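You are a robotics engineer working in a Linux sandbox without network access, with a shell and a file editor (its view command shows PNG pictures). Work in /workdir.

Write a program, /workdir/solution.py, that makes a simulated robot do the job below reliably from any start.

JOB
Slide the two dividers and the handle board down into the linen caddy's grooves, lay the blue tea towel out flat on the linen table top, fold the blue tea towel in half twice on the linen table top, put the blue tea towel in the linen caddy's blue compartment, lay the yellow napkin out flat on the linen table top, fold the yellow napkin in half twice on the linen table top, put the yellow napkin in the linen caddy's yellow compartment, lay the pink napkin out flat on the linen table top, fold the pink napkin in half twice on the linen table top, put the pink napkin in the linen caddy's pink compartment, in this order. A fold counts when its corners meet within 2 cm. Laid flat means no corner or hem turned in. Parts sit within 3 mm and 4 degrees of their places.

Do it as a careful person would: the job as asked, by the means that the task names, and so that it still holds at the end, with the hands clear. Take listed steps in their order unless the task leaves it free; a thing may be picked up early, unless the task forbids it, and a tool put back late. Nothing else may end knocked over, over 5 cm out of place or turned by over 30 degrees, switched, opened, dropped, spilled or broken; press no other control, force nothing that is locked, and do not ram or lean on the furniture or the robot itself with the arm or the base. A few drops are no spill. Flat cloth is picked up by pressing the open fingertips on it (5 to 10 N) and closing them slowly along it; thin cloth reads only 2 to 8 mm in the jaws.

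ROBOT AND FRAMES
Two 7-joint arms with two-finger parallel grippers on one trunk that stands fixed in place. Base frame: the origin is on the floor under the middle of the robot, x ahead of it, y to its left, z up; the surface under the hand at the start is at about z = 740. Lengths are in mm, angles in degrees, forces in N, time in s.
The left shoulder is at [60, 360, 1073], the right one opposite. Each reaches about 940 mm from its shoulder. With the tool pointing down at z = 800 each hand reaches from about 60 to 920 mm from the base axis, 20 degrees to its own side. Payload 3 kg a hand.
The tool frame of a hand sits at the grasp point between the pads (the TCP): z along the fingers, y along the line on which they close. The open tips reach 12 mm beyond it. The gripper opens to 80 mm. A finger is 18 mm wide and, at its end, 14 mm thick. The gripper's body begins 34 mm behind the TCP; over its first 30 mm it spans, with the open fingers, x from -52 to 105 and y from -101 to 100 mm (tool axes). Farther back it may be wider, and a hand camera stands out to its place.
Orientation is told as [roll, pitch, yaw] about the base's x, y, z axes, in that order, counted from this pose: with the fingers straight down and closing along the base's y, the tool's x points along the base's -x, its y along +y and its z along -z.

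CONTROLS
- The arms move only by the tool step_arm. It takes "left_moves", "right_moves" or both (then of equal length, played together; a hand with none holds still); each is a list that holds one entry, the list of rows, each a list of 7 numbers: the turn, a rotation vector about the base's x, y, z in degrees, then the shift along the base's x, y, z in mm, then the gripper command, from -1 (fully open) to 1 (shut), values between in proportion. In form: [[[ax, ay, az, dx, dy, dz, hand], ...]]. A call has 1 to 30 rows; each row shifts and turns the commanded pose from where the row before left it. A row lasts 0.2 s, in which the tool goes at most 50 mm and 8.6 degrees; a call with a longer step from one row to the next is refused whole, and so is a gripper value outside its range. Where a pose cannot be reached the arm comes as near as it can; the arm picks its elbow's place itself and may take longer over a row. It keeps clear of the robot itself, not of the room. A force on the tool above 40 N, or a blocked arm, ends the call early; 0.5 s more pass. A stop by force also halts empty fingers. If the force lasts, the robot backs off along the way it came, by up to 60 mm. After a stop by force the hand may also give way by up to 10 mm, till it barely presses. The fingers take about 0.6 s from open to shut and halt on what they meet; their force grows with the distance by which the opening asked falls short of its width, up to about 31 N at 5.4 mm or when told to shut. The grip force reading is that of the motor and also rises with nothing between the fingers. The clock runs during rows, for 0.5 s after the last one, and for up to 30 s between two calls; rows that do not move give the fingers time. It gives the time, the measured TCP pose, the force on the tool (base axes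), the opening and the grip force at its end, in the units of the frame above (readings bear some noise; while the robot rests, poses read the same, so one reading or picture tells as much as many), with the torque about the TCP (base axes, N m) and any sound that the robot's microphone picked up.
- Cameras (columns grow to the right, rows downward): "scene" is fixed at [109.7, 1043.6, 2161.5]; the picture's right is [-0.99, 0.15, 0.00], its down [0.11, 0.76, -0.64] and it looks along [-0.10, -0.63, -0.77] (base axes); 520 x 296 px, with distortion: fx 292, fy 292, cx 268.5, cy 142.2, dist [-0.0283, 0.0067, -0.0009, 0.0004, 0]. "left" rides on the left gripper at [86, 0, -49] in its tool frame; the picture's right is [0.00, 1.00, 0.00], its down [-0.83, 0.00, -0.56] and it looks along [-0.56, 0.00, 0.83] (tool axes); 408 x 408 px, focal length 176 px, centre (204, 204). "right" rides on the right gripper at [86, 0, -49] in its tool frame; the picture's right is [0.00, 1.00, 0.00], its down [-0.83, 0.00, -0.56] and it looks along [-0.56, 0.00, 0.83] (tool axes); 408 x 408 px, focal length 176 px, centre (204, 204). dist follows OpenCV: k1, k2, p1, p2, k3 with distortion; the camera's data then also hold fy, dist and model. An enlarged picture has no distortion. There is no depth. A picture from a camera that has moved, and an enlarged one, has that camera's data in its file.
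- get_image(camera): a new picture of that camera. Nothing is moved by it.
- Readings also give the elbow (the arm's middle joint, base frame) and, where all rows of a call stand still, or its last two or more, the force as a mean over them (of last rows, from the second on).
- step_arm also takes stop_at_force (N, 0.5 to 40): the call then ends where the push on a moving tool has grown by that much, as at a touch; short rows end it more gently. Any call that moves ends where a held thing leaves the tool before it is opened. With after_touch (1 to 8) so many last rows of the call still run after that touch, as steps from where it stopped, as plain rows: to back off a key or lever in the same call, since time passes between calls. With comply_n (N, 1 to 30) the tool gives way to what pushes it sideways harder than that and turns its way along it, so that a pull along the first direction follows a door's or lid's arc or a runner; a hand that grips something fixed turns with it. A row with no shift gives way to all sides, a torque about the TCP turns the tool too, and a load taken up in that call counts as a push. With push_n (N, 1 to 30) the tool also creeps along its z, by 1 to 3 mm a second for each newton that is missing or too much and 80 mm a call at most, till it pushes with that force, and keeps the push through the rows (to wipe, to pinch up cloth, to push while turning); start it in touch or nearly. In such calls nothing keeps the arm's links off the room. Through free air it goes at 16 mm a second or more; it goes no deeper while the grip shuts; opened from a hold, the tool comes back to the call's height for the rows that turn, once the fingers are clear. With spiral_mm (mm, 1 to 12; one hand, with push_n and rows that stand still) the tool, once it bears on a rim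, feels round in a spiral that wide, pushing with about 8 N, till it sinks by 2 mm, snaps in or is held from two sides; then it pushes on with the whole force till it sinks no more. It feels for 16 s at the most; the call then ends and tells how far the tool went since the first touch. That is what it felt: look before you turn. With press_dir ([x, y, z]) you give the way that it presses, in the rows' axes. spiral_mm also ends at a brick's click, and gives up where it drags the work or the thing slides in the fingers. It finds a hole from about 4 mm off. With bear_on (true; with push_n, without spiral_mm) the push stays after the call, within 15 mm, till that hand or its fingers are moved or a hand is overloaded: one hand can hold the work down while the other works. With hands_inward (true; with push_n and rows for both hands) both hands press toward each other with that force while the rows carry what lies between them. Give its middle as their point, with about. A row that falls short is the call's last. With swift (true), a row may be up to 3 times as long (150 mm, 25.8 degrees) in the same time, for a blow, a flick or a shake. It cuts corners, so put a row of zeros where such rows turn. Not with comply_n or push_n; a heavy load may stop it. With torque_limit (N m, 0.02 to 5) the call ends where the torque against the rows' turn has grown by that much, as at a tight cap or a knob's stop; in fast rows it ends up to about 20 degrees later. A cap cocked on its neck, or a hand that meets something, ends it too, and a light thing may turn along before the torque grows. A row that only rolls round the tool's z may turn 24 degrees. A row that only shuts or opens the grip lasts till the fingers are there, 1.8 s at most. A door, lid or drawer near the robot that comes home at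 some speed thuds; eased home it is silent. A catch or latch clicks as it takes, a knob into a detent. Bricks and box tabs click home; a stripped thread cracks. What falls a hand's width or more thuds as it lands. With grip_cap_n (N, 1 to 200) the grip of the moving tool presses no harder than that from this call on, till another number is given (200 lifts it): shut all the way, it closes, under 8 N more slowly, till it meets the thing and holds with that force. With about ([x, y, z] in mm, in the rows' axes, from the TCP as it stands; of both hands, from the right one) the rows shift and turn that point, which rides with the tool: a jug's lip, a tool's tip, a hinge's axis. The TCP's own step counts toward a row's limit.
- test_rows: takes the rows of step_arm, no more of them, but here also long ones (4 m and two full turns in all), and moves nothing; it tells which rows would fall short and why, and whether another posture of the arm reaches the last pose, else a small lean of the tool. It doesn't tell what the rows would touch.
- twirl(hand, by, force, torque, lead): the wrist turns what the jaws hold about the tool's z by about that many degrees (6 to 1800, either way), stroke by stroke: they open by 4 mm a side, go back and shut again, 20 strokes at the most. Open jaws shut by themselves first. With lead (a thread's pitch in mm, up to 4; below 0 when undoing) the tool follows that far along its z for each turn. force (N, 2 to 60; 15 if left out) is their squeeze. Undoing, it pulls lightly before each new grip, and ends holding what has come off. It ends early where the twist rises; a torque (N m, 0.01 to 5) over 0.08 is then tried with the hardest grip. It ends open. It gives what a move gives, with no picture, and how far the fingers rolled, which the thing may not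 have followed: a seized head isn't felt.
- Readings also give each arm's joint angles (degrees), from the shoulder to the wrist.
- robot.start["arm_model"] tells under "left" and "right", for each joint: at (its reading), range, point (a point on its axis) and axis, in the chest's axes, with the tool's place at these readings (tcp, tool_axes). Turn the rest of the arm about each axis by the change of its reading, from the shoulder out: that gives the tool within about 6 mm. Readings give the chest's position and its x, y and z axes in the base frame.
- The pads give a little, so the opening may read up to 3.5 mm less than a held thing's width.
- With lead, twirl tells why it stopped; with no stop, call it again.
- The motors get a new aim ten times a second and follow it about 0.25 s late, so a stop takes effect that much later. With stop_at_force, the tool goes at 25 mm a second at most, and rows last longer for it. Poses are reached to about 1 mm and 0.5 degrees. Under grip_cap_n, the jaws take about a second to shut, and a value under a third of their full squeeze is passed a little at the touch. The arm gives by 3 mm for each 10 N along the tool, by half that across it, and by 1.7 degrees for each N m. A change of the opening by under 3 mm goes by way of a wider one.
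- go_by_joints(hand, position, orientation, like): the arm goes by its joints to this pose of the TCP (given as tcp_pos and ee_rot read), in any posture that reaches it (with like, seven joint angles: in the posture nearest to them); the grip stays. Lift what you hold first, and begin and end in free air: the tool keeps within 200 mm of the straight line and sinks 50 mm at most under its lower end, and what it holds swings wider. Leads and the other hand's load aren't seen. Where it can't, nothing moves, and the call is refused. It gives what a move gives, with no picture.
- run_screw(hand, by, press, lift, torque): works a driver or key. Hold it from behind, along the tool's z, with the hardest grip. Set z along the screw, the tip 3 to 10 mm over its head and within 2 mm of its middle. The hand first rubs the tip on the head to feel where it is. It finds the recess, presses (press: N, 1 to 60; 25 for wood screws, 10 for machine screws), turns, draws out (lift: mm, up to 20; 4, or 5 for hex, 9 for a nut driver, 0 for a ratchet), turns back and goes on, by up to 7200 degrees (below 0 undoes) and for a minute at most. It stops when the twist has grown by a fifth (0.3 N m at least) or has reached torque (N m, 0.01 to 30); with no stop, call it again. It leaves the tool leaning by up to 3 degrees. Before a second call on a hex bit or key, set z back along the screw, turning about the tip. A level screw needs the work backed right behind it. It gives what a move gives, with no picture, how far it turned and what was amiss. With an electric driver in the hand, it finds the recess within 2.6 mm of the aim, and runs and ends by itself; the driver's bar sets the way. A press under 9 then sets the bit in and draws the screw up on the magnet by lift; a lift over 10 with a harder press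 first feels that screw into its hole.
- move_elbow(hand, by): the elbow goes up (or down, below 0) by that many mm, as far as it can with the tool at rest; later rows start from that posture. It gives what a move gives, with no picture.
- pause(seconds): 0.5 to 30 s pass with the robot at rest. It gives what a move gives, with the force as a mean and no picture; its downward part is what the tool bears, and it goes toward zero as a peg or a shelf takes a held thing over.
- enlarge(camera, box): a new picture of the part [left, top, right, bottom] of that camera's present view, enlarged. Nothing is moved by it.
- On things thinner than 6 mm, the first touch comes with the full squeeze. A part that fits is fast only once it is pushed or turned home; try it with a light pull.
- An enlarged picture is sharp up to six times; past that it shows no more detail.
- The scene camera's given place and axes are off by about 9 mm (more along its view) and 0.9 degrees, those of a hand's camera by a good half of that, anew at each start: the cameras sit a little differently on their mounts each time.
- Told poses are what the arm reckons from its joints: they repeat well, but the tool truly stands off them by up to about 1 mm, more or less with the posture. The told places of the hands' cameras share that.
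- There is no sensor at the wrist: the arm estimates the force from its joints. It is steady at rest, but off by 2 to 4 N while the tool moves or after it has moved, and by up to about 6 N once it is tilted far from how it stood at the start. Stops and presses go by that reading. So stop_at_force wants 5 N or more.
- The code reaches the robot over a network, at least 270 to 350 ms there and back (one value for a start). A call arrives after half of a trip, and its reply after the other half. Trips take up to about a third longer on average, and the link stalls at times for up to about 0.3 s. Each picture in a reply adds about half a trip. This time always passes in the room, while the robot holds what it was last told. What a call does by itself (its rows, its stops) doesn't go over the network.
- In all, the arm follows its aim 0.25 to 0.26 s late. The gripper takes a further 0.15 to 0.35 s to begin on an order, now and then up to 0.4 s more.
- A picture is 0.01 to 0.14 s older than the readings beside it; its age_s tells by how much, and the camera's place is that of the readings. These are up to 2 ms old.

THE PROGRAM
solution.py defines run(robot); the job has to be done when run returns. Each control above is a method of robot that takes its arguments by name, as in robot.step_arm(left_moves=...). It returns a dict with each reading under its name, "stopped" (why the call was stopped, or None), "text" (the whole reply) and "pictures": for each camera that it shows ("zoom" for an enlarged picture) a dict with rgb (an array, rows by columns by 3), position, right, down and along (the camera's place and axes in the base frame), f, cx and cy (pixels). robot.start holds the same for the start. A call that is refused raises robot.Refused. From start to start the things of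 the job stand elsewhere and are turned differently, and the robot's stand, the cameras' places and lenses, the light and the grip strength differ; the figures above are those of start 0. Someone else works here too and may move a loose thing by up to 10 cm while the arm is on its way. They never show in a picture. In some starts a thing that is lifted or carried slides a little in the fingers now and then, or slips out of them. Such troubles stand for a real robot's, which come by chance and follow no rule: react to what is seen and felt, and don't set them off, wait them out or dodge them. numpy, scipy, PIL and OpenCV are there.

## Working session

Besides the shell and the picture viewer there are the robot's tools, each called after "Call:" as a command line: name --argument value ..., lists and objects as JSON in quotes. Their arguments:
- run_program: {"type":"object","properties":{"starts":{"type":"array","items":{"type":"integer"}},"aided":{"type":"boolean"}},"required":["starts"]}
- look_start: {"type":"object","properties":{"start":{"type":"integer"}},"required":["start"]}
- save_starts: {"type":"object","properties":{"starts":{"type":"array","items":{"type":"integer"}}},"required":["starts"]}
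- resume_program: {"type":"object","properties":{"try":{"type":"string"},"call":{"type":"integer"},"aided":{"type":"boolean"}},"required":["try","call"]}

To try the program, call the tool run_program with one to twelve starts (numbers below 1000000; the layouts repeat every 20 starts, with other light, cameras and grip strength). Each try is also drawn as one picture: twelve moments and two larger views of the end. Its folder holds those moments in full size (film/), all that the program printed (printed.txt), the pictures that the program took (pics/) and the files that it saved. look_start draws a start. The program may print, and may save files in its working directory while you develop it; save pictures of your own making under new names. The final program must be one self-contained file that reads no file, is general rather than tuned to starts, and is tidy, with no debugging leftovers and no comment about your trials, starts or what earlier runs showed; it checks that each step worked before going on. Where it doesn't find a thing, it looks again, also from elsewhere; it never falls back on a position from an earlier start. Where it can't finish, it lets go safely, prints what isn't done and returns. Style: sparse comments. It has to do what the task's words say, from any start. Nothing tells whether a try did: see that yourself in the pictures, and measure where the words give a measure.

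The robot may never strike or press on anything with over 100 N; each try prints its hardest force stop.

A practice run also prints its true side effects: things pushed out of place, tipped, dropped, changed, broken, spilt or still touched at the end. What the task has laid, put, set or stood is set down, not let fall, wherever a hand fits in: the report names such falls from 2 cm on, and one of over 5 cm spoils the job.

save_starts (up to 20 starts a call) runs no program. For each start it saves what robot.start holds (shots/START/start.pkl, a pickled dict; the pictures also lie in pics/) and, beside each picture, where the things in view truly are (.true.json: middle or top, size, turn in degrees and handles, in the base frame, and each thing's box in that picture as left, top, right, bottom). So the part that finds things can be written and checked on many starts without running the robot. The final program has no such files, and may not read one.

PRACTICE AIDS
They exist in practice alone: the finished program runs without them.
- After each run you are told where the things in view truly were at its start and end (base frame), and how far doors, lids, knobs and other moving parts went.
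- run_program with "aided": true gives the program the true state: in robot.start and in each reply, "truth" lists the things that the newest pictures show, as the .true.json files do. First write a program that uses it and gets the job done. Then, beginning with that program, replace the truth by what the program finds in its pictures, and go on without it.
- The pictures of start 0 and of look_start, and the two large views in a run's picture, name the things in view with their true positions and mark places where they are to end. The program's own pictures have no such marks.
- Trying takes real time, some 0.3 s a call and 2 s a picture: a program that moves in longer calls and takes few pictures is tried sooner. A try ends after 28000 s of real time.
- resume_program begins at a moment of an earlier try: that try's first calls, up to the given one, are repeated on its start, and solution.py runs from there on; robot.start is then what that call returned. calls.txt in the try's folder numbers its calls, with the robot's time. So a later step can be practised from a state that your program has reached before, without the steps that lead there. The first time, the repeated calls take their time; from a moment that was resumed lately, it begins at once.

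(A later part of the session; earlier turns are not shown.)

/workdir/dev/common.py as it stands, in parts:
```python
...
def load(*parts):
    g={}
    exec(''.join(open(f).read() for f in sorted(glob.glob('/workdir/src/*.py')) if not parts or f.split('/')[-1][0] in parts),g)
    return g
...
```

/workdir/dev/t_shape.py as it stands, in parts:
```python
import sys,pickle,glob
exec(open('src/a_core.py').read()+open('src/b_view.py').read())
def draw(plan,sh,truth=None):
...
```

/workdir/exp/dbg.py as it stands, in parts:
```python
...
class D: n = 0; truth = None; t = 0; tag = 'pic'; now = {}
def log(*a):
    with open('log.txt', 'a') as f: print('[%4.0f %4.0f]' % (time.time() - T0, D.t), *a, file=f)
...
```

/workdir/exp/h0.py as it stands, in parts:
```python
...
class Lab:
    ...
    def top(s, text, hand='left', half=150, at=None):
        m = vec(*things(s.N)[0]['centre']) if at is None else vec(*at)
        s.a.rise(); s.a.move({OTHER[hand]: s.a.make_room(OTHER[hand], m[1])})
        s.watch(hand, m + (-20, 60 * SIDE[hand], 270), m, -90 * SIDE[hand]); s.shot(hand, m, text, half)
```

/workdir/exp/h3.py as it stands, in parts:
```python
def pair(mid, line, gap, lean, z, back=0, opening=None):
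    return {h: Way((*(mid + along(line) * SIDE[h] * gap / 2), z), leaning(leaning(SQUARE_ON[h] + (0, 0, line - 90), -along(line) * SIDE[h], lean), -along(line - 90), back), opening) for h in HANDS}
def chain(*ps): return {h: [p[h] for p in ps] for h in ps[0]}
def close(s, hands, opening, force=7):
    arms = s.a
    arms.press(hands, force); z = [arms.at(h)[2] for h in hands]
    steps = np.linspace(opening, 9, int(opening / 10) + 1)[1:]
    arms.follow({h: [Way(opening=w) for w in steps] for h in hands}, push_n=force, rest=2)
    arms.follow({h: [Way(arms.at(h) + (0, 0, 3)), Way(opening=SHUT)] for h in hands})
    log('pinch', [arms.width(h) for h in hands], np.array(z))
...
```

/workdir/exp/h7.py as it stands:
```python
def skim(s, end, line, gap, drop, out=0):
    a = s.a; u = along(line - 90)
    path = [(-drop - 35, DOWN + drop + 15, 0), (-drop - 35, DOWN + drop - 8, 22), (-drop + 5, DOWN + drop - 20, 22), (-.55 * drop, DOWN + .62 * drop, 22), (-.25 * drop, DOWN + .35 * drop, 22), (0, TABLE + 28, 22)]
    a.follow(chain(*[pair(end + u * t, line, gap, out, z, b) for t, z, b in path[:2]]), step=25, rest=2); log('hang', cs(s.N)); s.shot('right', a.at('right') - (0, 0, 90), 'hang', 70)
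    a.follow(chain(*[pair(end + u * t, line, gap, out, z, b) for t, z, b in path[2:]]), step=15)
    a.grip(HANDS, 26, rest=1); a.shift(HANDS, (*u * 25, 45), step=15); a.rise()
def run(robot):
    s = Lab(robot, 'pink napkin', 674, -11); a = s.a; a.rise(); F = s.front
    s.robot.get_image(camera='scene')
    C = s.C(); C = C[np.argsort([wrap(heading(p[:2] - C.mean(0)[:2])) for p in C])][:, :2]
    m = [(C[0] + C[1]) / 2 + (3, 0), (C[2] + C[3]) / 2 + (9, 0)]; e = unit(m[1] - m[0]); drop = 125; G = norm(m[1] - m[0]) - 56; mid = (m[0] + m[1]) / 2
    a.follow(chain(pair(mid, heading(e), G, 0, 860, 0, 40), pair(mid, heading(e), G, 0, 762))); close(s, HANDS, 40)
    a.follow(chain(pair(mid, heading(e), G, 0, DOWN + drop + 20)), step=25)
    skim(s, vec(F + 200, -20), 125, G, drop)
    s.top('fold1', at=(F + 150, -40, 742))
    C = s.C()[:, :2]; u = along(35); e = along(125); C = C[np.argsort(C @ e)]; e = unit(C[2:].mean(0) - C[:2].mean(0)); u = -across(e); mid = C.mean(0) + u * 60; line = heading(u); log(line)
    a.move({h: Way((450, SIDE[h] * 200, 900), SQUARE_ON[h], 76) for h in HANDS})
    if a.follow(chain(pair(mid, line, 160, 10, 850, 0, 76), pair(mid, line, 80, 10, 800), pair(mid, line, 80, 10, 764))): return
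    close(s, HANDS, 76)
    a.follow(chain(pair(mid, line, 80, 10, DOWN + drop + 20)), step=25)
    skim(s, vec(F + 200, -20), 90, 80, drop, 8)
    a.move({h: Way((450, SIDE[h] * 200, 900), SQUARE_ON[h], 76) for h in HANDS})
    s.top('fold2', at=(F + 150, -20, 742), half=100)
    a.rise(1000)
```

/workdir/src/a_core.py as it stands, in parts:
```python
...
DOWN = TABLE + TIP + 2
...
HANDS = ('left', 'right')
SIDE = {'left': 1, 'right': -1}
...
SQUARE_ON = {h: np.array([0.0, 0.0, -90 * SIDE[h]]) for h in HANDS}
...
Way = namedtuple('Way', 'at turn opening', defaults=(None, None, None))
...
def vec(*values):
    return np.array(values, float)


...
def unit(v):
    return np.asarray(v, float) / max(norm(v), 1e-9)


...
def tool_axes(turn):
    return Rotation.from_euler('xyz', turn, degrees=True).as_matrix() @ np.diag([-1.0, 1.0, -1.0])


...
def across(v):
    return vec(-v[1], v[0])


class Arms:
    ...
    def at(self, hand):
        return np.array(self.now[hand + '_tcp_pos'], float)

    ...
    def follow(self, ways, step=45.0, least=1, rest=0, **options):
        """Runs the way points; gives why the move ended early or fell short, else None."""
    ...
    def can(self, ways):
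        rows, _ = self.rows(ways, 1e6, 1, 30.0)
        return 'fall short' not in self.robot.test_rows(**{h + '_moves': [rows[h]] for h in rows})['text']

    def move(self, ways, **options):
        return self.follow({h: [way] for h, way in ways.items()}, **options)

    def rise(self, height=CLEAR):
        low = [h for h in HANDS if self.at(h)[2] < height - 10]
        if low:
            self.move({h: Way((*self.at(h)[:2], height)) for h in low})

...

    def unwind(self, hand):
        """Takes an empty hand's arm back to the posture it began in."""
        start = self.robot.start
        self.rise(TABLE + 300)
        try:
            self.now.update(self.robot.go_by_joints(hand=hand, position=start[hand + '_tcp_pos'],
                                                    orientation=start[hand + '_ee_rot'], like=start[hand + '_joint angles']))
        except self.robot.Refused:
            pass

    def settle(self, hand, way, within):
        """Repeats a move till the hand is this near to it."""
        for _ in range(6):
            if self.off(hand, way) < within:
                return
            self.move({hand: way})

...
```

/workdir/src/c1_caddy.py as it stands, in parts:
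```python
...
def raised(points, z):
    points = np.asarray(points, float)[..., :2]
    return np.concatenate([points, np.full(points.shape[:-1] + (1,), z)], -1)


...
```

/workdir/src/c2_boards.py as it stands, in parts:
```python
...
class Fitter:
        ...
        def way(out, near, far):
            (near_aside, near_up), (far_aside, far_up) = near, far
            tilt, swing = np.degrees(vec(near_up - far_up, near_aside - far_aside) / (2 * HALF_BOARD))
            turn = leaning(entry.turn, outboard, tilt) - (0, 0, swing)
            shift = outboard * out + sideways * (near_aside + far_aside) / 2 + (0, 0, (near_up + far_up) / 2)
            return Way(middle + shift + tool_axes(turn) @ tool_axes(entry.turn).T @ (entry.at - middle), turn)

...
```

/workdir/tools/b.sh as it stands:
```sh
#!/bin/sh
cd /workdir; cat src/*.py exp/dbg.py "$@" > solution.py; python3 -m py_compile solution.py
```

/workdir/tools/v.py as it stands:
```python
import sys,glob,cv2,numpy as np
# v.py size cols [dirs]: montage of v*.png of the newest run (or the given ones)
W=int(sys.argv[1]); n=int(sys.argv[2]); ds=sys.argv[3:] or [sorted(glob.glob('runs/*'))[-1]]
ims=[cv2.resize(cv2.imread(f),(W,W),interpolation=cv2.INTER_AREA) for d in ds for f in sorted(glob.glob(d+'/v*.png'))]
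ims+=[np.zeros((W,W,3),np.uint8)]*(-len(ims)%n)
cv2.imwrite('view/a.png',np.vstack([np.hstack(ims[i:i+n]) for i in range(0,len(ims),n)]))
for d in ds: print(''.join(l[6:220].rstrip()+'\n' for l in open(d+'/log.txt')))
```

```bash
cd /workdir; python3 tools/v.py 330 4
```

```text
 145] pinch [2.1, 2.1] [753.5 754. ]
 151] hang [[319,-14,755],[327,-21,752],[462,-227,749],[472,-207,749]] o=0.13 top=873
 151] hang [11, 246, 21, 246, 256, 235] [[320,-13,755],[328,-20,752],[462,-226,749],[471,-207,749]] o=0.13 top=873 [2.1, 2.1]
 165] fold1 [9, 250, 9, 249, 257, 242] [[370,24,741],[369,15,741],[508,-193,742],[507,-184,742]] o=0.52 top=755 [80.0, 80.0]
 165] 33.56274378109241
 173] REACH left  (row 10: the arm would meet the other arm; short by 23.0 mm and 0.0 degrees) [532.8, -20.9, 817.7]
```

View /workdir/view/a.png

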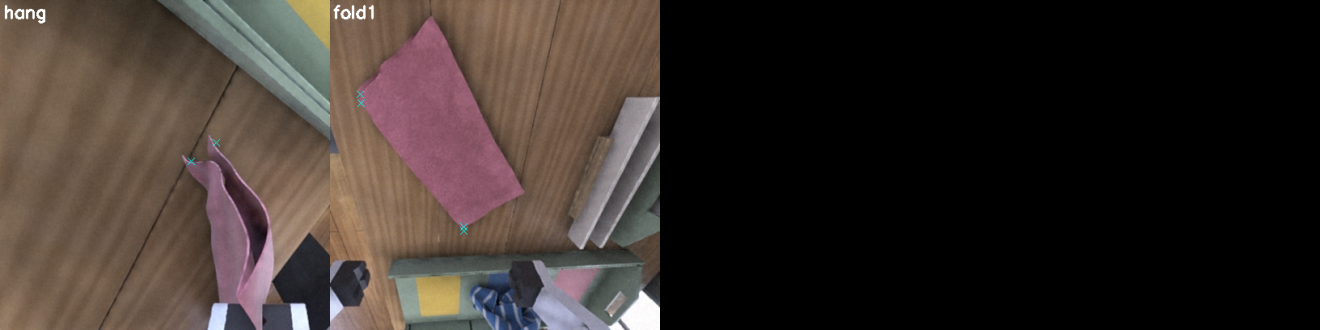

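```bash
cd /workdir; tail -5 runs/028_start28/calls.txt
python3 - <<'E'
s=open('/workdir/exp/h7.py').read()
head=s[:s.index('def run')]
open('/workdir/exp/h7.py','w').write(head)
open('/workdir/exp/h8.py','w').write('''def run(robot):
    s = Lab(robot, 'pink napkin', 674, -11); a = s.a; F = s.front; drop = 125
    log([(a.now[h + '_joint angles'], a.now[h + '_elbow']) for h in HANDS])
    mid = vec(488, -54); line = 33.5
    def path(line, gap, lean): return chain(pair(mid, line, 160, lean, 850, 0, 76), pair(mid, line, gap, lean, 800), pair(mid, line, gap, lean, 764))
    for l in (20, 33.5, 45, 60): log(l, [(lean, [int(a.can(path(l, gap, lean))) for gap in (60, 80, 95)]) for lean in (0, 5, 10, 15, 20)])
    lean = next(l for l in (10, 15, 20) if a.can(path(line, 80, l)))
    if a.follow(path(line, 80, lean)): return log([(a.now[h + '_joint angles'], a.now[h + '_elbow'], a.at(h)) for h in HANDS])
    log([(a.now[h + '_joint angles'], a.now[h + '_elbow']) for h in HANDS])
    close(s, HANDS, 76)
    a.follow(chain(pair(mid, line, 80, lean, DOWN + drop + 20)), step=25)
    skim(s, vec(F + 200, -20), 90, 80, drop, 8)
    a.move({h: Way((450, SIDE[h] * 200, 900), SQUARE_ON[h], 76) for h in HANDS})
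    s.top('fold2', at=(F + 150, -20, 742), half=100)
    a.rise(1000)
''')
E
tools/b.sh exp/h0.py exp/h3.py exp/h7.py exp/h8.py
```

```text
65 162.7 s step_arm
66 164.8 s step_arm
67 165.2 s enlarge
68 168.6 s step_arm
69 173.0 s step_arm
```

Call:
resume_program --try "028_start28" --call 68 --aided true

```text
start 28: the program ran to its end; ended at 234 s after 79 calls; force stops 0; side effects: none; picture: runs/029_start28/film.png
truly, at the start (base frame, mm): caddy handle board middle [787.0, -100.0, 780.0], turned -89.0 degrees; white divider middle [711.0, -101.0, 765.0], turned -89.0 degrees; white divider middle [749.0, -100.0, 765.0], turned -89.0 degrees; blue tea towel middle [550.0, 7.0, 756.0], its own corners [[515.0, 61.0, 741.0], [432.0, -31.0, 741.0], [628.0, -35.0, 741.0], [572.0, 133.0, 741.0]], 41% lying open; linen table top top [674.0, -11.0, 740.0], turned -90.0 degrees; linen caddy's blue compartment top [626.0, -395.0, 748.0], turned -90.0 degrees; yellow napkin middle [453.0, 332.0, 758.0], its own corners [[382.0, 415.0, 743.0], [359.0, 297.0, 741.0], [455.0, 259.0, 744.0], [570.0, 369.0, 745.0]], 34% lying open; linen caddy's yellow compartment top [460.0, -395.0, 748.0], turned -90.0 degrees; pink napkin middle [717.0, 392.0, 757.0], its own corners [[744.0, 501.0, 749.0], [724.0, 430.0, 741.0], [716.0, 244.0, 741.0], [649.0, 431.0, 741.0]], 36% lying open; linen caddy's pink compartment top [792.0, -395.0, 748.0], turned -90.0 degrees
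truly, at the end (base frame, mm): caddy handle board middle [807.0, -100.0, 780.0], turned -89.0 degrees; white divider middle [726.0, -101.0, 765.0], turned -89.0 degrees; white divider middle [764.0, -100.0, 765.0], turned -89.0 degrees; blue tea towel middle [621.0, -403.0, 783.0], its own corners [[569.0, -427.0, 751.0], [556.0, -412.0, 749.0], [598.0, -419.0, 749.0], [670.0, -391.0, 749.0]], 15% lying open; linen table top top [674.0, -11.0, 740.0], turned -90.0 degrees; linen caddy's blue compartment top [626.0, -395.0, 748.0], turned -90.0 degrees; yellow napkin middle [453.0, 332.0, 758.0], its own corners [[382.0, 415.0, 743.0], [359.0, 297.0, 741.0], [455.0, 259.0, 744.0], [570.0, 369.0, 745.0]], 34% lying open; linen caddy's yellow compartment top [460.0, -395.0, 748.0], turned -90.0 degrees; pink napkin middle [441.0, -7.0, 758.0], its own corners [[406.0, -76.0, 741.0], [395.0, -75.0, 741.0], [435.0, -63.0, 741.0], [409.0, -48.0, 741.0]], 23% lying open; linen caddy's pink compartment top [792.0, -395.0, 748.0], turned -90.0 degrees; slotted holder middle [764.0, -100.0, 748.0], turned -89.0 degrees; linen caddy middle [626.0, -395.0, 779.0], turned -90.0 degrees
```

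```bash
cd /workdir; python3 tools/v.py 330 4
```

```text
   0] [([-8.7, -3.8, 31.7, 152.1, 3.8, 31.1, -70.2], [115.0, 325.0, 1392.9]), ([-56.6, -18.9, 83.3, 150.6, 32.7, 36.1, -91.3], [77.0, -237.1, 1375.0])]
   0] 20 [(0, [0, 1, 1]), (5, [0, 0, 1]), (10, [0, 1, 1]), (15, [1, 1, 1]), (20, [1, 1, 1])]
   0] 33.5 [(0, [0, 0, 1]), (5, [0, 0, 0]), (10, [0, 0, 1]), (15, [0, 0, 0]), (20, [0, 1, 1])]
   0] 45 [(0, [0, 0, 0]), (5, [0, 1, 0]), (10, [0, 0, 0]), (15, [1, 0, 1]), (20, [0, 0, 1])]
   0] 60 [(0, [0, 0, 0]), (5, [0, 1, 0]), (10, [0, 0, 1]), (15, [0, 1, 1]), (20, [1, 1, 1])]
 198] [([39.5, 41.4, -3.0, 105.4, 30.5, 44.7, -133.5], [272.1, 191.0, 1255.1]), ([-85.1, -43.5, 133.9, 134.4, 109.2, 21.4, -77.5], [96.9, -96.9, 1263.1])]
 210] pinch [2.9, 3.0] [756.3 756. ]
 218] hang [[351,-95,776],[349,-87,783],[368,-82,765],[355,-73,766]] o=0.11 top=889
 218] hang [10, 28, 18, 25, 26, 23] [[351,-95,777],[348,-87,783],[370,-82,766],[354,-73,766]] o=0.11 top=889 [2.9, 3.0]
 222] REACH left  (row 4: the arm would meet the other arm; short by 8.0 mm and 0.0 degrees) [418.5, 24.7, 852.8]
 232] fold2 [11, 42, 30, 28, 32, 30] [[406,-76,741],[395,-75,741],[435,-63,741],[409,-48,741]] o=0.23 top=807 [79.8, 79.5]
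```

View /workdir/view/a.png

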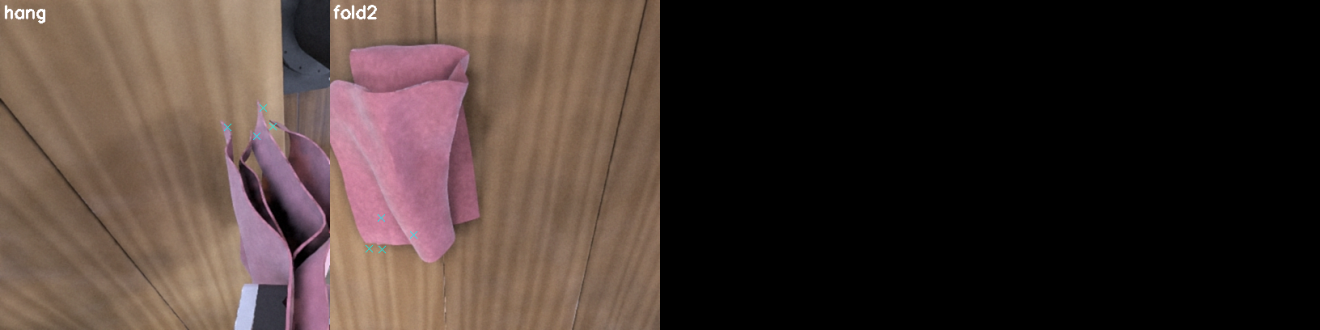

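```bash
cd /workdir; python3 - <<'E'
import pickle,numpy as np
s=pickle.load(open('shots/0/start.pkl','rb'))
m=s['arm_model']
for h in ('left','right'):
    print(h)
    for k,v in m[h].items(): print(' ',k,v)
print([k for k in s if k not in('pictures','text','arm_model')])
E
sed -n 140,330p src/c2_boards.py
```

```text
left
  at [5.77, -23.76, 8.46, 142.73, 3.88, 60.89, 11.64]
  range [[-164.0, 164.0], [-99.0, 99.0], [-164.0, 164.0], [6.0, 174.0], [-164.0, 164.0], [-33.0, 179.0], [-209.0, 119.0]]
  point [[60.0, 360.0, 0.0], [60.0, 360.0, 0.0], [-66.7, 372.8, 289.2], [6.4, 353.2, 322.1], [373.0, 272.0, 207.0], [373.0, 272.0, 207.0], [459.2, 254.3, 99.9]]
  axis [[0.0, 0.0, -1.0], [0.1006, 0.9949, 0.0], [0.4009, -0.0405, -0.9152], [0.2335, 0.9706, 0.0593], [-0.8555, 0.176, 0.487], [0.2017, 0.9795, 0.0002], [0.0006, -0.0003, 1.0]]
  slides [False, False, False, False, False, False, False]
  tcp [459.1, 254.4, -0.1]
  tool_axes [[-1.0, -0.0001, 0.0006], [-0.0001, 1.0, 0.0003], [-0.0006, 0.0003, -1.0]]
right
  at [8.62, -17.34, 8.01, 139.26, 2.81, 57.97, 14.75]
  range [[-164.0, 164.0], [-99.0, 99.0], [-164.0, 164.0], [6.0, 174.0], [-164.0, 164.0], [-33.0, 179.0], [-209.0, 119.0]]
  point [[60.0, -360.0, 0.0], [60.0, -360.0, 0.0], [-33.1, -374.1, 301.6], [42.3, -351.1, 326.0], [398.2, -253.0, 192.1], [398.2, -253.0, 192.1], [483.3, -230.6, 85.0]]
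  axis [[0.0, 0.0, 1.0], [-0.1498, 0.9887, 0.0], [-0.2947, -0.0447, 0.9545], [-0.2798, 0.9592, -0.0415], [0.8196, 0.2161, -0.5307], [-0.255, 0.9669, 0.0], [-0.0003, -0.0001, -1.0]]
  slides [False, False, False, False, False, False, False]
  tcp [483.3, -230.6, -15.0]
  tool_axes [[-1.0, -0.0004, 0.0003], [-0.0004, 1.0, -0.0001], [-0.0003, -0.0001, -1.0]]
['stopped', 'time_s', 'left_tcp_pos', 'left_ee_rot', 'left_force', 'left_wrist_torque', 'left_gripper_width', 'left_finger_force', 'left_joint angles', 'left_elbow', 'right_tcp_pos', 'right_ee_rot', 'right_force', 'right_wrist_torque', 'right_gripper_width', 'right_finger_force', 'right_joint angles', 'right_elbow', 'chest position', 'chest axes']
        self.arms, self.eyes, self.table = arms, eyes, table
        self.seated, self.waiting, self.before = [], [], None
        self.low = vec(table.front - 10, table.right - 290)
        self.high = vec(table.front + 500, table.right + 400)

    def survey(self, aside):
        """Three views of the caddy and the table beside it."""
        x, y = (self.low + self.high) / 2
        corners = raised(self.low + (self.high - self.low) * (SQUARE + 1) / 2, FLOOR)
        stations = [((x - 170, y - 20, 1200), 0), ((min(x + 110, 640), min(y + 60, -100), 1170), 0), ((x - 20, y - 200, 1200), 30)]
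        return [self.eyes.aim('right', vec(*camera) + aside, corners, yaw) for camera, yaw in stations]

    def evidence(self, board, views):
        return [(view, board_evidence(board, view, self.eyes.wood['right'])) for view in views]

    def beside_caddy(self, board, views, standing=True):
        """The poses of the boards of this kind that are not yet in the caddy, nearest first."""
        evidence, found = self.evidence(board, views), []
        for _ in range(2 if board is BOARDS[0] else 1):
            best = search_boards(board, evidence, (self.low[0], self.table.right + 60), self.high, standing)[:1]
            if best and best[0][0] > (0.4 if standing else 0.6):
                found.append(best[0][1])
                for view, image in evidence:
                    outline = cv2.convexHull(view.pixel(board_corners(board, found[-1])).astype(np.int32))
                    cv2.fillConvexPoly(image, outline, 0)
                    cv2.polylines(image, [outline], True, 0, 3)
        return sorted(found, key=lambda pose: pose[0])

    def find(self, board):
        """The board's pose: where the scene has changed since its first sight, or else beside the caddy."""
        views = self.survey((0, 0, 0))
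        found = self.beside_caddy(board, views)
        if self.before is not None:
            evidence = [(view, image * changes(view, before))
                        for (view, image), before in zip(self.evidence(board, views), self.before)]
            best = search_boards(board, evidence, self.low, self.high, False)[:1]
            if best and best[0][0] > (0.7 if len(found) > (board is BOARDS[0]) else 0.37):
                return best[0][1]
        if found and self.before is None:
            self.before, self.waiting = views, [board_edges(board, pose) for pose in found[1:]]
            if board is not BOARDS[-1]:
                self.waiting += [board_edges(BOARDS[-1], pose) for pose in self.beside_caddy(BOARDS[-1], views)]
        for aside in ((-40, 130, -30), (-90, -70, -60)):
            if not found:
                views = self.survey(aside)
                found = self.beside_caddy(board, views) or self.beside_caddy(board, views, False)
        if not found:
            raise Failed(f'the {board.name} is not to be seen')
        return found[0]

    def obstacles(self):
        seated = [board_edges(board, upright(self.groove(board), FLOOR)) for board in self.seated]
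        return np.concatenate([self.table.fixtures(), *seated, *self.waiting])

    def groove(self, board):
        return vec(*placed(self.table.caddy, (board.groove, 0)), self.table.caddy[2] + 90)

    def bench(self):
        return vec(self.table.front + 175, self.table.right + 120, 0)

    def holds(self, hand, least=2, most=12):
        return least < self.arms.width(hand) < most

    def reaches(self, hand, stops):
        """Clears the other hand away if this one can go through these way points."""
        other = OTHER[hand]
        aside = self.arms.make_room(other, SIDE[other] * max(SIDE[other] * stop.at[1] for stop in stops))
        if not self.arms.can({hand: stops, other: [aside] * len(stops)}):
            return False
        self.arms.move({other: aside})
        return True

    def hold_at(self, hand, place, foot, height, lean=0.0, offset=OFF_CENTRE):
        """The way point at which this hand holds an upright board at this height over its foot."""
        turn = closing_along(hand, place[2] + 90)
        outboard = tool_axes(turn)[:, 0]
        turn = leaning(turn, along(wrap(place[2] + 90, 0, 180)), lean)
        return Way(vec(*place[:2], foot) + outboard * offset - tool_axes(turn)[:, 2] * height, turn)

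    def choose_hold(self, board, place):
        """A hand that reaches both the board and its groove, how high it grips and how far it leans."""
        for lean in (0, 4, 8, 12):
            for hand in ('right', 'left'):
                height = next((h for h in board.height - vec(10, 7, 4) if not touches(
                    self.obstacles(), self.hold_at(hand, place, IN_HOLDER, h, lean), 0, 3)), board.height - 1)
                stops = [self.hold_at(hand, place + (8, 0, 0), foot, height, lean) for foot in (CARRY, IN_HOLDER, CARRY)]
                stops += [self.hold_at(hand, self.groove(board) - (8, 0, 0), foot, height) for foot in (CARRY, FLOOR)]
                if self.reaches(hand, stops):
                    return hand, height, lean
        return None

    def measure(self, board, hand, corners_for, start, doubt):
        """Fits the board's outline in a close-up of its outboard half; None if it is not there."""
        axes, at = tool_axes(self.arms.turn(hand)), self.arms.at(hand)
        view = self.eyes.close_up(hand, [at + axes @ p for p in ((112, 0, 45), (5, 0, 20))])
        level = board_level(view, self.eyes.wood[hand])
        found, agreeing = fit_outlines(start, doubt, lambda values: [(view, corners_for(values), level)], (14, 6, 2))
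        return found if agreeing > 14 else None

    def pick(self, board, pose, hand, height, lean):
        """Grips a standing board and lifts it; gives the grip's height over its foot, or None."""
        arms, place = self.arms, pose[[0, 1, 3]]
        foot = TABLE if norm(place[:2] - self.bench()[:2]) < 60 else IN_HOLDER
        opening = 28 if board.height == 40 else 52
        over = self.hold_at(hand, place, foot + 48, board.height - 1, lean)
        arms.follow({hand: [Way(over.at + (0, 0, 60), over.turn, opening), over]})

        def leaning_pose(p):
            pose = upright(p, foot) + (0, 0, 0, 0, 0, p[3])
            return pose + np.r_[(board_axes(pose)[2] - (0, 0, 1)) * WAIST, 0, 0, 0]

        found = self.measure(board, hand, lambda p: board_corners(board, leaning_pose(p)), np.r_[place, 0], (10, 10, 4, 3))
        if found is None:
            return None
        place, hold = found[:3], self.hold_at(hand, found[:3], foot, height, lean)
        slant = raised(board_axes(leaning_pose(found))[2] + tool_axes(hold.turn)[:, 2], 0) * height * (0.8 if opening < 30 else 0.3)
        arms.move({hand: Way(hold.at + slant - tool_axes(hold.turn)[:, 2] * 30, hold.turn)})
        if not arms.move({hand: Way(hold.at + slant)}, step=8, stop_at_force=12):
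            arms.follow({hand: [hold, Way(opening=SHUT)]})
        height = arms.at(hand)[2] - foot
        if not self.holds(hand):
            arms.grip([hand], opening)
            return None
        arms.follow({hand: [Way(arms.at(hand) - tool_axes(hold.turn)[:, 2] * 25),
                            self.hold_at(hand, place, CARRY, height, lean)]}, step=12)
        return height

    def in_hand(self, board, hand, height):
        """The board's pose in the tool's frame, taken with y and z reversed."""
        axes, at = tool_axes(self.arms.turn(hand)) * (1, -1, -1), self.arms.at(hand)
        return self.measure(board, hand, lambda p: at + board_corners(board, p) @ axes.T,
                            vec(-OFF_CENTRE, 0, WAIST - height, 0, 0, 0), (10, 0.7, 0.15, 0.4, 0.6, 0.3))

    def above_groove(self, board, hand, grip, foot):
        place = self.groove(board)
        turn = closing_along(hand, place[2] + 90) - (0, 0, grip[3])
        return Way(vec(*place[:2], foot + WAIST) - tool_axes(turn) @ (grip[:3] * (1, -1, -1)), turn)

    def threading(self, board, entry):
        """Way points that feed the far end of the board into its groove, and then the end under the camera."""
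        outboard, sideways, _ = tool_axes(entry.turn).T
        middle = raised(self.groove(board), RIM)

        def way(out, near, far):
            (near_aside, near_up), (far_aside, far_up) = near, far
            tilt, swing = np.degrees(vec(near_up - far_up, near_aside - far_aside) / (2 * HALF_BOARD))
            turn = leaning(entry.turn, outboard, tilt) - (0, 0, swing)
            shift = outboard * out + sideways * (near_aside + far_aside) / 2 + (0, 0, (near_up + far_up) / 2)
            return Way(middle + shift + tool_axes(turn) @ tool_axes(entry.turn).T @ (entry.at - middle), turn)

        parts = np.linspace(0, 1, 45)
        sweep = 3 * np.sin(6 * np.pi * parts) * np.minimum(1, 4 - 4 * parts)
        return ([way(1, (aside, 12 - 7 * part), (aside, 3 - 10 * part)) for part, aside in zip(parts, sweep)]
                + [way(max(-3.5, 1 - 30 * part), (aside, 5 - 16 * part), (0, -7 - 3 * part)) for part, aside in zip(parts, sweep)])

    def slide_in(self, board, hand, height):
        """Lines the held board up with its grooves and lowers it; true if it went all the way down."""
        arms, grip = self.arms, self.in_hand(board, hand, height)
        if grip is None or abs(grip[4]) > 4:
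            return False
        high, low = (self.above_groove(board, hand, grip, foot) for foot in (CARRY, RIM + 10))
        inland = vec(max(0, self.table.front + 140 - high.at[0]), 0, 0)
        arms.follow({hand: [Way(high.at + inland, high.turn), Way(low.at + inland * 0.6 + (0, 0, 4)), low]}, step=25)
        if not self.holds(hand) or not self.table.measure_caddy(hand):
            return False
        entry = self.above_groove(board, hand, grip, RIM)
        ways = self.threading(board, entry)
        arms.settle(hand, ways[0], 1.0)
        aim = entry.at - 1.5 * tool_axes(entry.turn)[:, 0]
        if not arms.follow({hand: ways + [Way(aim - (0, 0, 14), entry.turn)]}, stop_at_force=18):
            arms.move({hand: Way(aim - (0, 0, 50), entry.turn)}, step=5, stop_at_force=8)
        return self.holds(hand) and arms.at(hand)[2] - entry.at[2] < FLOOR - RIM + 7

    def press_home(self, board, hand):
        """Lets go and presses on the board's top; true if that is where it belongs at both ends."""
        arms, top = self.arms, FLOOR + board.height + TIP
        arms.follow({hand: [Way(opening=26), Way((*arms.at(hand)[:2], top + 20))]}, step=15)
        heights = []
        for run in (45, -45):
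            spot = placed(self.groove(board), (run, 0))
            arms.move({hand: Way((*spot, top + 15), None, SHUT)}, step=25, rest=2)
            arms.move({hand: Way((*spot, top - 8))}, step=4, stop_at_force=7)
            heights.append(arms.at(hand)[2] - top)
            arms.shift([hand], (0, 0, 15))
        arms.rise(TABLE + 150)
        return np.abs(heights).max() < 3.5

    def stand_on_bench(self, hand, height, offset=OFF_CENTRE):
        """Presses the held board's foot on the free table, so that it sits level; gives the grip's height."""
        arms = self.arms
        arms.move({hand: Way((*arms.at(hand)[:2], max(arms.at(hand)[2], CARRY + 20 + height)))}, step=12)
```

```bash
cd /workdir
cat > exp/h8.py <<'E'
def J(a): return [(np.array(a.now[h + '_joint angles']).astype(int).tolist(), np.array(a.now[h + '_elbow']).astype(int).tolist()) for h in HANDS]
def run(robot):
    s = Lab(robot, 'pink napkin', 674, -11); a = s.a; F = s.front; drop = 125
    mid = vec(488, -54); line = 33.5
    def path(line, gap, lean): return chain(pair(mid, line, 160, lean, 850, 0, 76), pair(mid, line, gap, lean, 800), pair(mid, line, gap, lean, 764))
    def up():
        for h in HANDS: a.now.update(s.robot.move_elbow(hand=h, by=200))
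    up(); log(J(a))
    for l in (20, 33.5, 45, 60): log(l, [(lean, [int(a.can(path(l, gap, lean))) for gap in (60, 80, 95)]) for lean in (0, 10, 15)])
    for l, lean in ((33.5, 10), (45, 10), (33.5, 15), (145, 10)):
        a.move(pair(mid, l, 260, lean, 880, 0, 76)); log('over', l, lean, J(a)); up(); log('up', J(a))
        p = chain(pair(mid, l, 80, lean, 830), pair(mid, l, 80, lean, 785)); ok = a.can(p)
        log(ok, a.follow(p), J(a))
        a.follow(chain(pair(mid, l, 80, lean, 900), pair(vec(F + 20, 0), 90, 80, 8, 900), pair(vec(F - 28, 0), 90, 80, 8, 830, 22), pair(vec(F + 170, 0), 90, 80, 8, 800, 22))); log('laid', J(a))
        a.move({h: Way((450, SIDE[h] * 200, 900), SQUARE_ON[h], 76) for h in HANDS})
E
tools/b.sh exp/h0.py exp/h3.py exp/h7.py exp/h8.py
```

```text
(no output)
```

Call:
resume_program --try "028_start28" --call 68

```text
start 28: the program ran to its end; ended at 251 s after 66 calls; force stops 0; side effects: none; picture: runs/030_start28/film.png
truly, at the start (base frame, mm): caddy handle board middle [787.0, -100.0, 780.0], turned -89.0 degrees; white divider middle [711.0, -101.0, 765.0], turned -89.0 degrees; white divider middle [749.0, -100.0, 765.0], turned -89.0 degrees; blue tea towel middle [550.0, 7.0, 756.0], its own corners [[515.0, 61.0, 741.0], [432.0, -31.0, 741.0], [628.0, -35.0, 741.0], [572.0, 133.0, 741.0]], 41% lying open; linen table top top [674.0, -11.0, 740.0], turned -90.0 degrees; linen caddy's blue compartment top [626.0, -395.0, 748.0], turned -90.0 degrees; yellow napkin middle [453.0, 332.0, 758.0], its own corners [[382.0, 415.0, 743.0], [359.0, 297.0, 741.0], [455.0, 259.0, 744.0], [570.0, 369.0, 745.0]], 34% lying open; linen caddy's yellow compartment top [460.0, -395.0, 748.0], turned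 -90.0 degrees; pink napkin middle [717.0, 392.0, 757.0], its own corners [[744.0, 501.0, 749.0], [724.0, 430.0, 741.0], [716.0, 244.0, 741.0], [649.0, 431.0, 741.0]], 36% lying open; linen caddy's pink compartment top [792.0, -395.0, 748.0], turned -90.0 degrees
truly, at the end (base frame, mm): caddy handle board middle [807.0, -100.0, 780.0], turned -89.0 degrees; white divider middle [726.0, -101.0, 765.0], turned -89.0 degrees; white divider middle [764.0, -100.0, 765.0], turned -89.0 degrees; blue tea towel middle [621.0, -403.0, 783.0], its own corners [[569.0, -427.0, 751.0], [556.0, -412.0, 749.0], [598.0, -419.0, 749.0], [670.0, -391.0, 749.0]], 15% lying open; linen table top top [674.0, -11.0, 740.0], turned -90.0 degrees; linen caddy's blue compartment top [626.0, -395.0, 748.0], turned -90.0 degrees; yellow napkin middle [453.0, 332.0, 758.0], its own corners [[382.0, 415.0, 743.0], [359.0, 297.0, 741.0], [455.0, 259.0, 744.0], [570.0, 369.0, 745.0]], 34% lying open; linen caddy's yellow compartment top [460.0, -395.0, 748.0], turned -90.0 degrees; pink napkin middle [485.0, -51.0, 743.0], its own corners [[370.0, 24.0, 741.0], [369.0, 15.0, 741.0], [508.0, -193.0, 742.0], [507.0, -184.0, 742.0]], 52% lying open; linen caddy's pink compartment top [792.0, -395.0, 748.0], turned -90.0 degrees; linen caddy middle [626.0, -395.0, 779.0], turned -90.0 degrees; slotted holder middle [764.0, -100.0, 748.0], turned -89.0 degrees
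```

```bash
cd /workdir; cut -c7- $(ls -d runs/* | tail -1)/log.txt | sed 's/, /,/g'
```

```text
 170] REACH left  1 [450.5,199.0,900.6]
 171] REACH right 1 [450.0,-200.8,899.8]
 171] [([-8,-3,31,152,3,31,-70],[115,325,1392]),([-43,-8,67,152,14,31,-78],[102,-295,1390])]
 171] 20 [(0,[0,1,1]),(10,[1,1,1]),(15,[1,1,1])]
 171] 33.5 [(0,[0,1,1]),(10,[1,1,1]),(15,[1,1,1])]
 171] 45 [(0,[0,1,1]),(10,[1,1,1]),(15,[1,1,1])]
 171] 60 [(0,[0,1,1]),(10,[1,1,1]),(15,[1,1,1])]
 188] over 33.5 10 [([-1,36,36,103,-15,51,-106],[304,318,1286]),([-32,-14,78,160,44,16,-28],[50,-258,1383])]
 190] REACH left  1 [596.2,18.2,880.1]
 191] REACH right 1 [378.9,-125.1,879.9]
 191] up [([20,31,11,103,3,50,-118],[273,264,1301]),([-28,-11,73,161,38,15,-24],[60,-271,1386])]
 195] True None [([-19,69,64,106,-63,57,-74],[375,395,1152]),([-106,-28,152,138,63,11,-45],[157,-165,1316])]
 200] laid [([-31,63,64,114,-44,57,-31],[353,450,1182]),([-10,41,42,116,-12,47,-50],[322,-353,1268])]
 205] over 45 10 [([-31,60,71,107,-54,62,-73],[345,442,1206]),([-20,-7,59,160,31,15,-36],[85,-293,1392])]
 207] REACH left  1 [580.3,37.8,881.7]
 208] REACH right 1 [396.6,-145.5,880.2]
 208] up [([1,30,30,111,-7,45,-101],[279,313,1311]),([-21,-7,59,160,31,15,-36],[85,-293,1392])]
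 211] True None [([10,39,27,114,-12,32,-91],[305,275,1269]),([6,26,19,141,-46,6,24],[265,-310,1321])]
 216] laid [([-12,43,44,116,-14,47,-49],[325,361,1263]),([-7,40,39,116,-8,46,-54],[316,-343,1274])]
 222] over 33.5 15 [([-13,45,50,101,-24,56,-102],[329,361,1257]),([-12,-7,57,164,32,5,-20],[81,-292,1391])]
 224] REACH left  1 [594.8,18.0,881.5]
 225] REACH right 1 [378.5,-125.7,880.0]
 225] up [([9,33,22,102,1,53,-118],[290,289,1294]),([-12,-7,57,164,32,5,-20],[80,-293,1392])]
 229] True None [([16,40,22,109,0,38,-111],[304,257,1264]),([33,24,-3,145,-28,-4,26],[234,-249,1327])]
 234] laid [([-17,47,49,116,-21,49,-45],[333,380,1248]),([12,32,19,117,12,46,-68],[285,-284,1297])]
 240] over 145 10 [([-53,-20,107,147,45,22,-20],[44,205,1359]),([4,24,17,116,1,45,-125],[259,-319,1328])]
 241] REACH left  1 [381.9,21.8,880.3]
 242] REACH right 1 [594.2,-128.5,880.1]
 242] up [([-64,-11,116,149,25,17,-6],[84,237,1375]),([4,24,17,116,1,45,-125],[259,-319,1328])]
 245] REACH left  (row 3: the arm would meet the other arm; short by 35.0 mm and 0.0 degrees) [430.2,-13.4,846.8]
 245] False out of reach [([-85,-25,136,136,42,20,-19],[102,169,1334]),([-7,29,36,125,-13,36,-107],[278,-339,1314])]
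 247] REACH left  (row 1: the arm would meet the other arm; short by 28.0 mm and 0.0 degrees) [431.7,-13.8,848.9]
 247] laid [([-85,-24,135,136,41,21,-18],[101,169,1335]),([-36,47,68,122,-46,52,-85],[309,-449,1263])]
```

```bash
cd /workdir; python3 - <<'E'
p='src/a_core.py'; s=open(p).read()
old=s[s.index("    def unwind(self, hand):"):s.index("    def settle(")]
new=old+'''    def poise(self, hand, flare=70.0):
        """Swings the elbow of an empty hand outwards, where it is out of the other arm's way."""
        model, at, turn = self.robot.start['arm_model'][hand], self.at(hand), self.turn(hand)
        chest, shoulder = np.array(self.now['chest position']), np.array(model['point'][0])
        outward = raised(across(unit((at - chest - shoulder)[:2])), 0) * SIDE[hand]
        if abs((self.now[hand + '_elbow'] - chest - shoulder) @ outward - flare) < 45:
            return

        def misfit(angles):
            points = np.array([model['point'][3], model['tcp']], float)
            axes = np.array(model['tool_axes']).T
            for k in range(6, -1, -1):
                spin = Rotation.from_rotvec(np.multiply(model['axis'][k], angles[k] - model['at'][k]), degrees=True)
                moved = slice(int(k > 2), None)
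                points[moved] = spin.apply(points[moved] - model['point'][k]) + model['point'][k]
                axes = spin.as_matrix() @ axes
            return np.r_[points[1] + chest - at, 100 * (axes - tool_axes(turn)).ravel(),
                         0.3 * ((points[0] - shoulder) @ outward - flare), 0.02 * angles[[2, 4]]]

        low, high = np.transpose(model['range'])
        guess = np.clip(np.add(model['at'], [0] * 6 + [SIDE[hand] * turn[2]]), low + 6, high - 6)
        like = least_squares(misfit, guess, bounds=(low + 5, high - 5)).x
        try:
            self.now.update(self.robot.go_by_joints(hand=hand, position=at.tolist(), like=like.tolist(),
                                                    orientation=self.now[hand + '_ee_rot']))
        except self.robot.Refused:
            pass

'''
open(p,'w').write(s.replace(old,new))
E
cat > exp/h9.py <<'E'
def J(a): return [(np.array(a.now[h + '_joint angles']).astype(int).tolist(), np.array(a.now[h + '_elbow']).astype(int).tolist()) for h in HANDS]
def run(robot):
    s = Lab(robot, 'pink napkin', 674, -11); a = s.a
    for F, y, l in ((229, 90, 145), (229, 90, 35), (329, -160, 35), (329, -160, 145), (429, -60, 35), (429, -60, 145), (379, 60, 35), (379, 60, 145)):
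        mid = vec(F + 160, y)
        a.move({h: Way((mid[0], y + SIDE[h] * 220, 1050), SQUARE_ON[h]) for h in HANDS})
        a.move(pair(mid, 90 + (l - 90) * .7, 300, 10, 1000, 0, 76)); t = D.t; e = [j[1] for j in J(a)]
        for h in HANDS: a.poise(h)
        def path(lean, gap): return chain(pair(mid, l, 160, lean, 850), pair(mid, l, gap, lean, 800), pair(mid, l, gap, lean, 755), pair(mid, l, gap, lean, 900), pair(vec(F + 20, y), 90, gap, 8, 900), pair(vec(F - 28, y), 90, gap, 8, 880, 15), pair(vec(F - 28, y), 90, gap, 8, 810, 22), pair(vec(F + 170, y), 90, gap, 8, 770, 22))
        log(F, y, l, '%.1fs' % (D.t - t), [e[0][1], e[1][1]], J(a), [[int(a.can(path(lean, gap))) for gap in (65, 80, 95)] for lean in (5, 10, 15)])
E
tools/b.sh exp/h0.py exp/h3.py exp/h7.py exp/h9.py
```

```text
(no output)
```

Call:
run_program --starts '[8]'

```text
start 8: the program ran to its end; ended at 128 s after 104 calls; force stops 0; side effects: none; picture: runs/031_start8/film.png
truly, at the start (base frame, mm): caddy handle board middle [787.0, -100.0, 780.0], turned -89.0 degrees; white divider middle [711.0, -101.0, 765.0], turned -89.0 degrees; white divider middle [749.0, -100.0, 765.0], turned -89.0 degrees; blue tea towel middle [550.0, 7.0, 756.0], its own corners [[515.0, 61.0, 741.0], [432.0, -31.0, 741.0], [628.0, -35.0, 741.0], [572.0, 133.0, 741.0]], 41% lying open; linen table top top [674.0, -11.0, 740.0], turned -90.0 degrees; linen caddy's blue compartment top [626.0, -395.0, 748.0], turned -90.0 degrees; yellow napkin middle [453.0, 332.0, 758.0], its own corners [[382.0, 415.0, 743.0], [359.0, 297.0, 741.0], [455.0, 259.0, 744.0], [570.0, 369.0, 745.0]], 34% lying open; linen caddy's yellow compartment top [460.0, -395.0, 748.0], turned -90.0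 degrees; pink napkin middle [717.0, 392.0, 757.0], its own corners [[744.0, 501.0, 749.0], [724.0, 430.0, 741.0], [716.0, 244.0, 741.0], [649.0, 431.0, 741.0]], 36% lying open; linen caddy's pink compartment top [792.0, -395.0, 748.0], turned -90.0 degrees; linen caddy middle [626.0, -395.0, 779.0], turned -90.0 degrees; caddy leaflet middle [923.0, 51.0, 873.0], turned -90.0 degrees; slotted holder middle [749.0, -100.0, 748.0], turned -89.0 degrees
truly, at the end (base frame, mm): caddy handle board middle [787.0, -100.0, 780.0], turned -89.0 degrees; white divider middle [711.0, -101.0, 765.0], turned -89.0 degrees; white divider middle [749.0, -100.0, 765.0], turned -89.0 degrees; blue tea towel middle [550.0, 7.0, 756.0], its own corners [[515.0, 61.0, 741.0], [432.0, -31.0, 741.0], [628.0, -35.0, 741.0], [572.0, 133.0, 741.0]], 41% lying open; linen table top top [674.0, -11.0, 740.0], turned -90.0 degrees; linen caddy's blue compartment top [626.0, -395.0, 748.0], turned -90.0 degrees; yellow napkin middle [453.0, 332.0, 758.0], its own corners [[382.0, 415.0, 743.0], [359.0, 297.0, 741.0], [455.0, 259.0, 744.0], [570.0, 369.0, 745.0]], 34% lying open; linen caddy's yellow compartment top [460.0, -395.0, 748.0], turned -90.0 degrees; pink napkin middle [717.0, 392.0, 757.0], its own corners [[744.0, 501.0, 749.0], [724.0, 430.0, 741.0], [716.0, 244.0, 741.0], [649.0, 431.0, 741.0]], 36% lying open; linen caddy's pink compartment top [792.0, -395.0, 748.0], turned -90.0 degrees; slotted holder middle [749.0, -100.0, 748.0], turned -89.0 degrees; caddy leaflet middle [923.0, 51.0, 873.0], turned -90.0 degrees; linen caddy middle [626.0, -395.0, 779.0], turned -90.0 degrees
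```

```bash
cd /workdir; cut -c13- $(ls -d runs/* | tail -1)/log.txt | sed 's/, /,/g'
```

```text
229 90 145 6.7s [307,-301] [([65,-66,-42,173,-42,61,11],[2,624,1255]),([-37,12,75,125,-3,51,-89],[179,-350,1377])] [[1,0,0],[0,0,0],[0,0,0]]
229 90 35 6.1s [604,-226] [([68,-15,-50,140,-3,52,-107],[106,412,1392]),([80,-25,-27,156,-19,38,17],[84,-437,1389])] [[1,0,0],[1,0,0],[1,0,0]]
329 -160 35 4.6s [205,-549] [([6,27,34,97,-5,60,-88],[260,291,1321]),([30,-37,-21,165,-10,42,-31],[-36,-453,1371])] [[0,0,1],[0,0,0],[0,0,0]]
329 -160 145 8.9s [299,-325] [([124,-10,-74,136,-17,37,11],[146,344,1387]),([-63,12,71,123,-3,57,-117],[173,-409,1376])] [[0,0,1],[0,0,1],[0,0,0]]
429 -60 35 10.0s [396,-221] [([0,34,31,85,-8,67,-98],[297,319,1293]),([68,-16,-47,145,-11,37,-22],[104,-414,1392])] [[1,0,1],[1,0,1],[0,0,0]]
429 -60 145 7.7s [314,-229] [([115,-10,-81,134,-12,38,-8],[154,367,1386]),([-15,27,34,96,-6,64,-109],[272,-369,1322])] [[0,0,0],[0,0,0],[0,0,1]]
379 60 35 9.4s [490,-300] [([-24,19,43,109,-5,59,-107],[232,376,1350]),([92,-14,-55,142,-15,37,-2],[129,-392,1389])] [[1,0,1],[0,1,1],[0,0,1]]
379 60 145 9.6s [265,-398] [([55,-22,-32,152,-12,37,-18],[64,430,1391]),([-5,26,35,99,-5,61,-97],[263,-330,1327])] [[0,0,0],[0,0,1],[1,1,1]]
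```

```bash
cd /workdir; python3 - <<'E'
p='exp/h9.py'; s=open(p).read()
s=s.replace("[[int(a.can(path(lean, gap))) for gap in (65, 80, 95)] for lean in (5, 10, 15)])","""'')
        import re
        for lean, gap in ((10, 80), (15, 80)):
            rows, _ = a.rows(path(lean, gap), 1e6, 1, 30.0); t = s.robot.test_rows(**{h + '_moves': [rows[h]] for h in rows})['text']
            log('  ', lean, len(rows['left']), t.replace('the arm would meet', 'meet').replace(chr(10), ' | ')[:330])""")
s=s.replace("(229, 90, 145), (229, 90, 35), (329, -160, 35), (329, -160, 145), (429, -60, 35), (429, -60, 145), (379, 60, 35), (379, 60, 145)","(229, 90, 35), (329, -160, 35), (429, -60, 145), (379, 60, 35)")
open(p,'w').write(s)
E
tools/b.sh exp/h0.py exp/h3.py exp/h7.py exp/h9.py
```

```text
(no output)
```

Call:
run_program --starts '[8]' --aided true

```text
start 8: the program ran to its end; ended at 48 s after 24 calls; force stops 0; side effects: none; picture: runs/032_start8/film.png
truly, at the start (base frame, mm): caddy handle board middle [787.0, -100.0, 780.0], turned -89.0 degrees; white divider middle [711.0, -101.0, 765.0], turned -89.0 degrees; white divider middle [749.0, -100.0, 765.0], turned -89.0 degrees; blue tea towel middle [550.0, 7.0, 756.0], its own corners [[515.0, 61.0, 741.0], [432.0, -31.0, 741.0], [628.0, -35.0, 741.0], [572.0, 133.0, 741.0]], 41% lying open; linen table top top [674.0, -11.0, 740.0], turned -90.0 degrees; linen caddy's blue compartment top [626.0, -395.0, 748.0], turned -90.0 degrees; yellow napkin middle [453.0, 332.0, 758.0], its own corners [[382.0, 415.0, 743.0], [359.0, 297.0, 741.0], [455.0, 259.0, 744.0], [570.0, 369.0, 745.0]], 34% lying open; linen caddy's yellow compartment top [460.0, -395.0, 748.0], turned -90.0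 degrees; pink napkin middle [717.0, 392.0, 757.0], its own corners [[744.0, 501.0, 749.0], [724.0, 430.0, 741.0], [716.0, 244.0, 741.0], [649.0, 431.0, 741.0]], 36% lying open; linen caddy's pink compartment top [792.0, -395.0, 748.0], turned -90.0 degrees; linen caddy middle [626.0, -395.0, 779.0], turned -90.0 degrees; caddy leaflet middle [923.0, 51.0, 873.0], turned -90.0 degrees; slotted holder middle [749.0, -100.0, 748.0], turned -89.0 degrees
truly, at the end (base frame, mm): caddy handle board middle [787.0, -100.0, 780.0], turned -89.0 degrees; white divider middle [711.0, -101.0, 765.0], turned -89.0 degrees; white divider middle [749.0, -100.0, 765.0], turned -89.0 degrees; blue tea towel middle [550.0, 7.0, 756.0], its own corners [[515.0, 61.0, 741.0], [432.0, -31.0, 741.0], [628.0, -35.0, 741.0], [572.0, 133.0, 741.0]], 41% lying open; linen table top top [674.0, -11.0, 740.0], turned -90.0 degrees; linen caddy's blue compartment top [626.0, -395.0, 748.0], turned -90.0 degrees; yellow napkin middle [453.0, 332.0, 758.0], its own corners [[382.0, 415.0, 743.0], [359.0, 297.0, 741.0], [455.0, 259.0, 744.0], [570.0, 369.0, 745.0]], 34% lying open; linen caddy's yellow compartment top [460.0, -395.0, 748.0], turned -90.0 degrees; pink napkin middle [717.0, 392.0, 757.0], its own corners [[744.0, 501.0, 749.0], [724.0, 430.0, 741.0], [716.0, 244.0, 741.0], [649.0, 431.0, 741.0]], 36% lying open; linen caddy's pink compartment top [792.0, -395.0, 748.0], turned -90.0 degrees; caddy leaflet middle [923.0, 51.0, 873.0], turned -90.0 degrees; slotted holder middle [749.0, -100.0, 748.0], turned -89.0 degrees
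```

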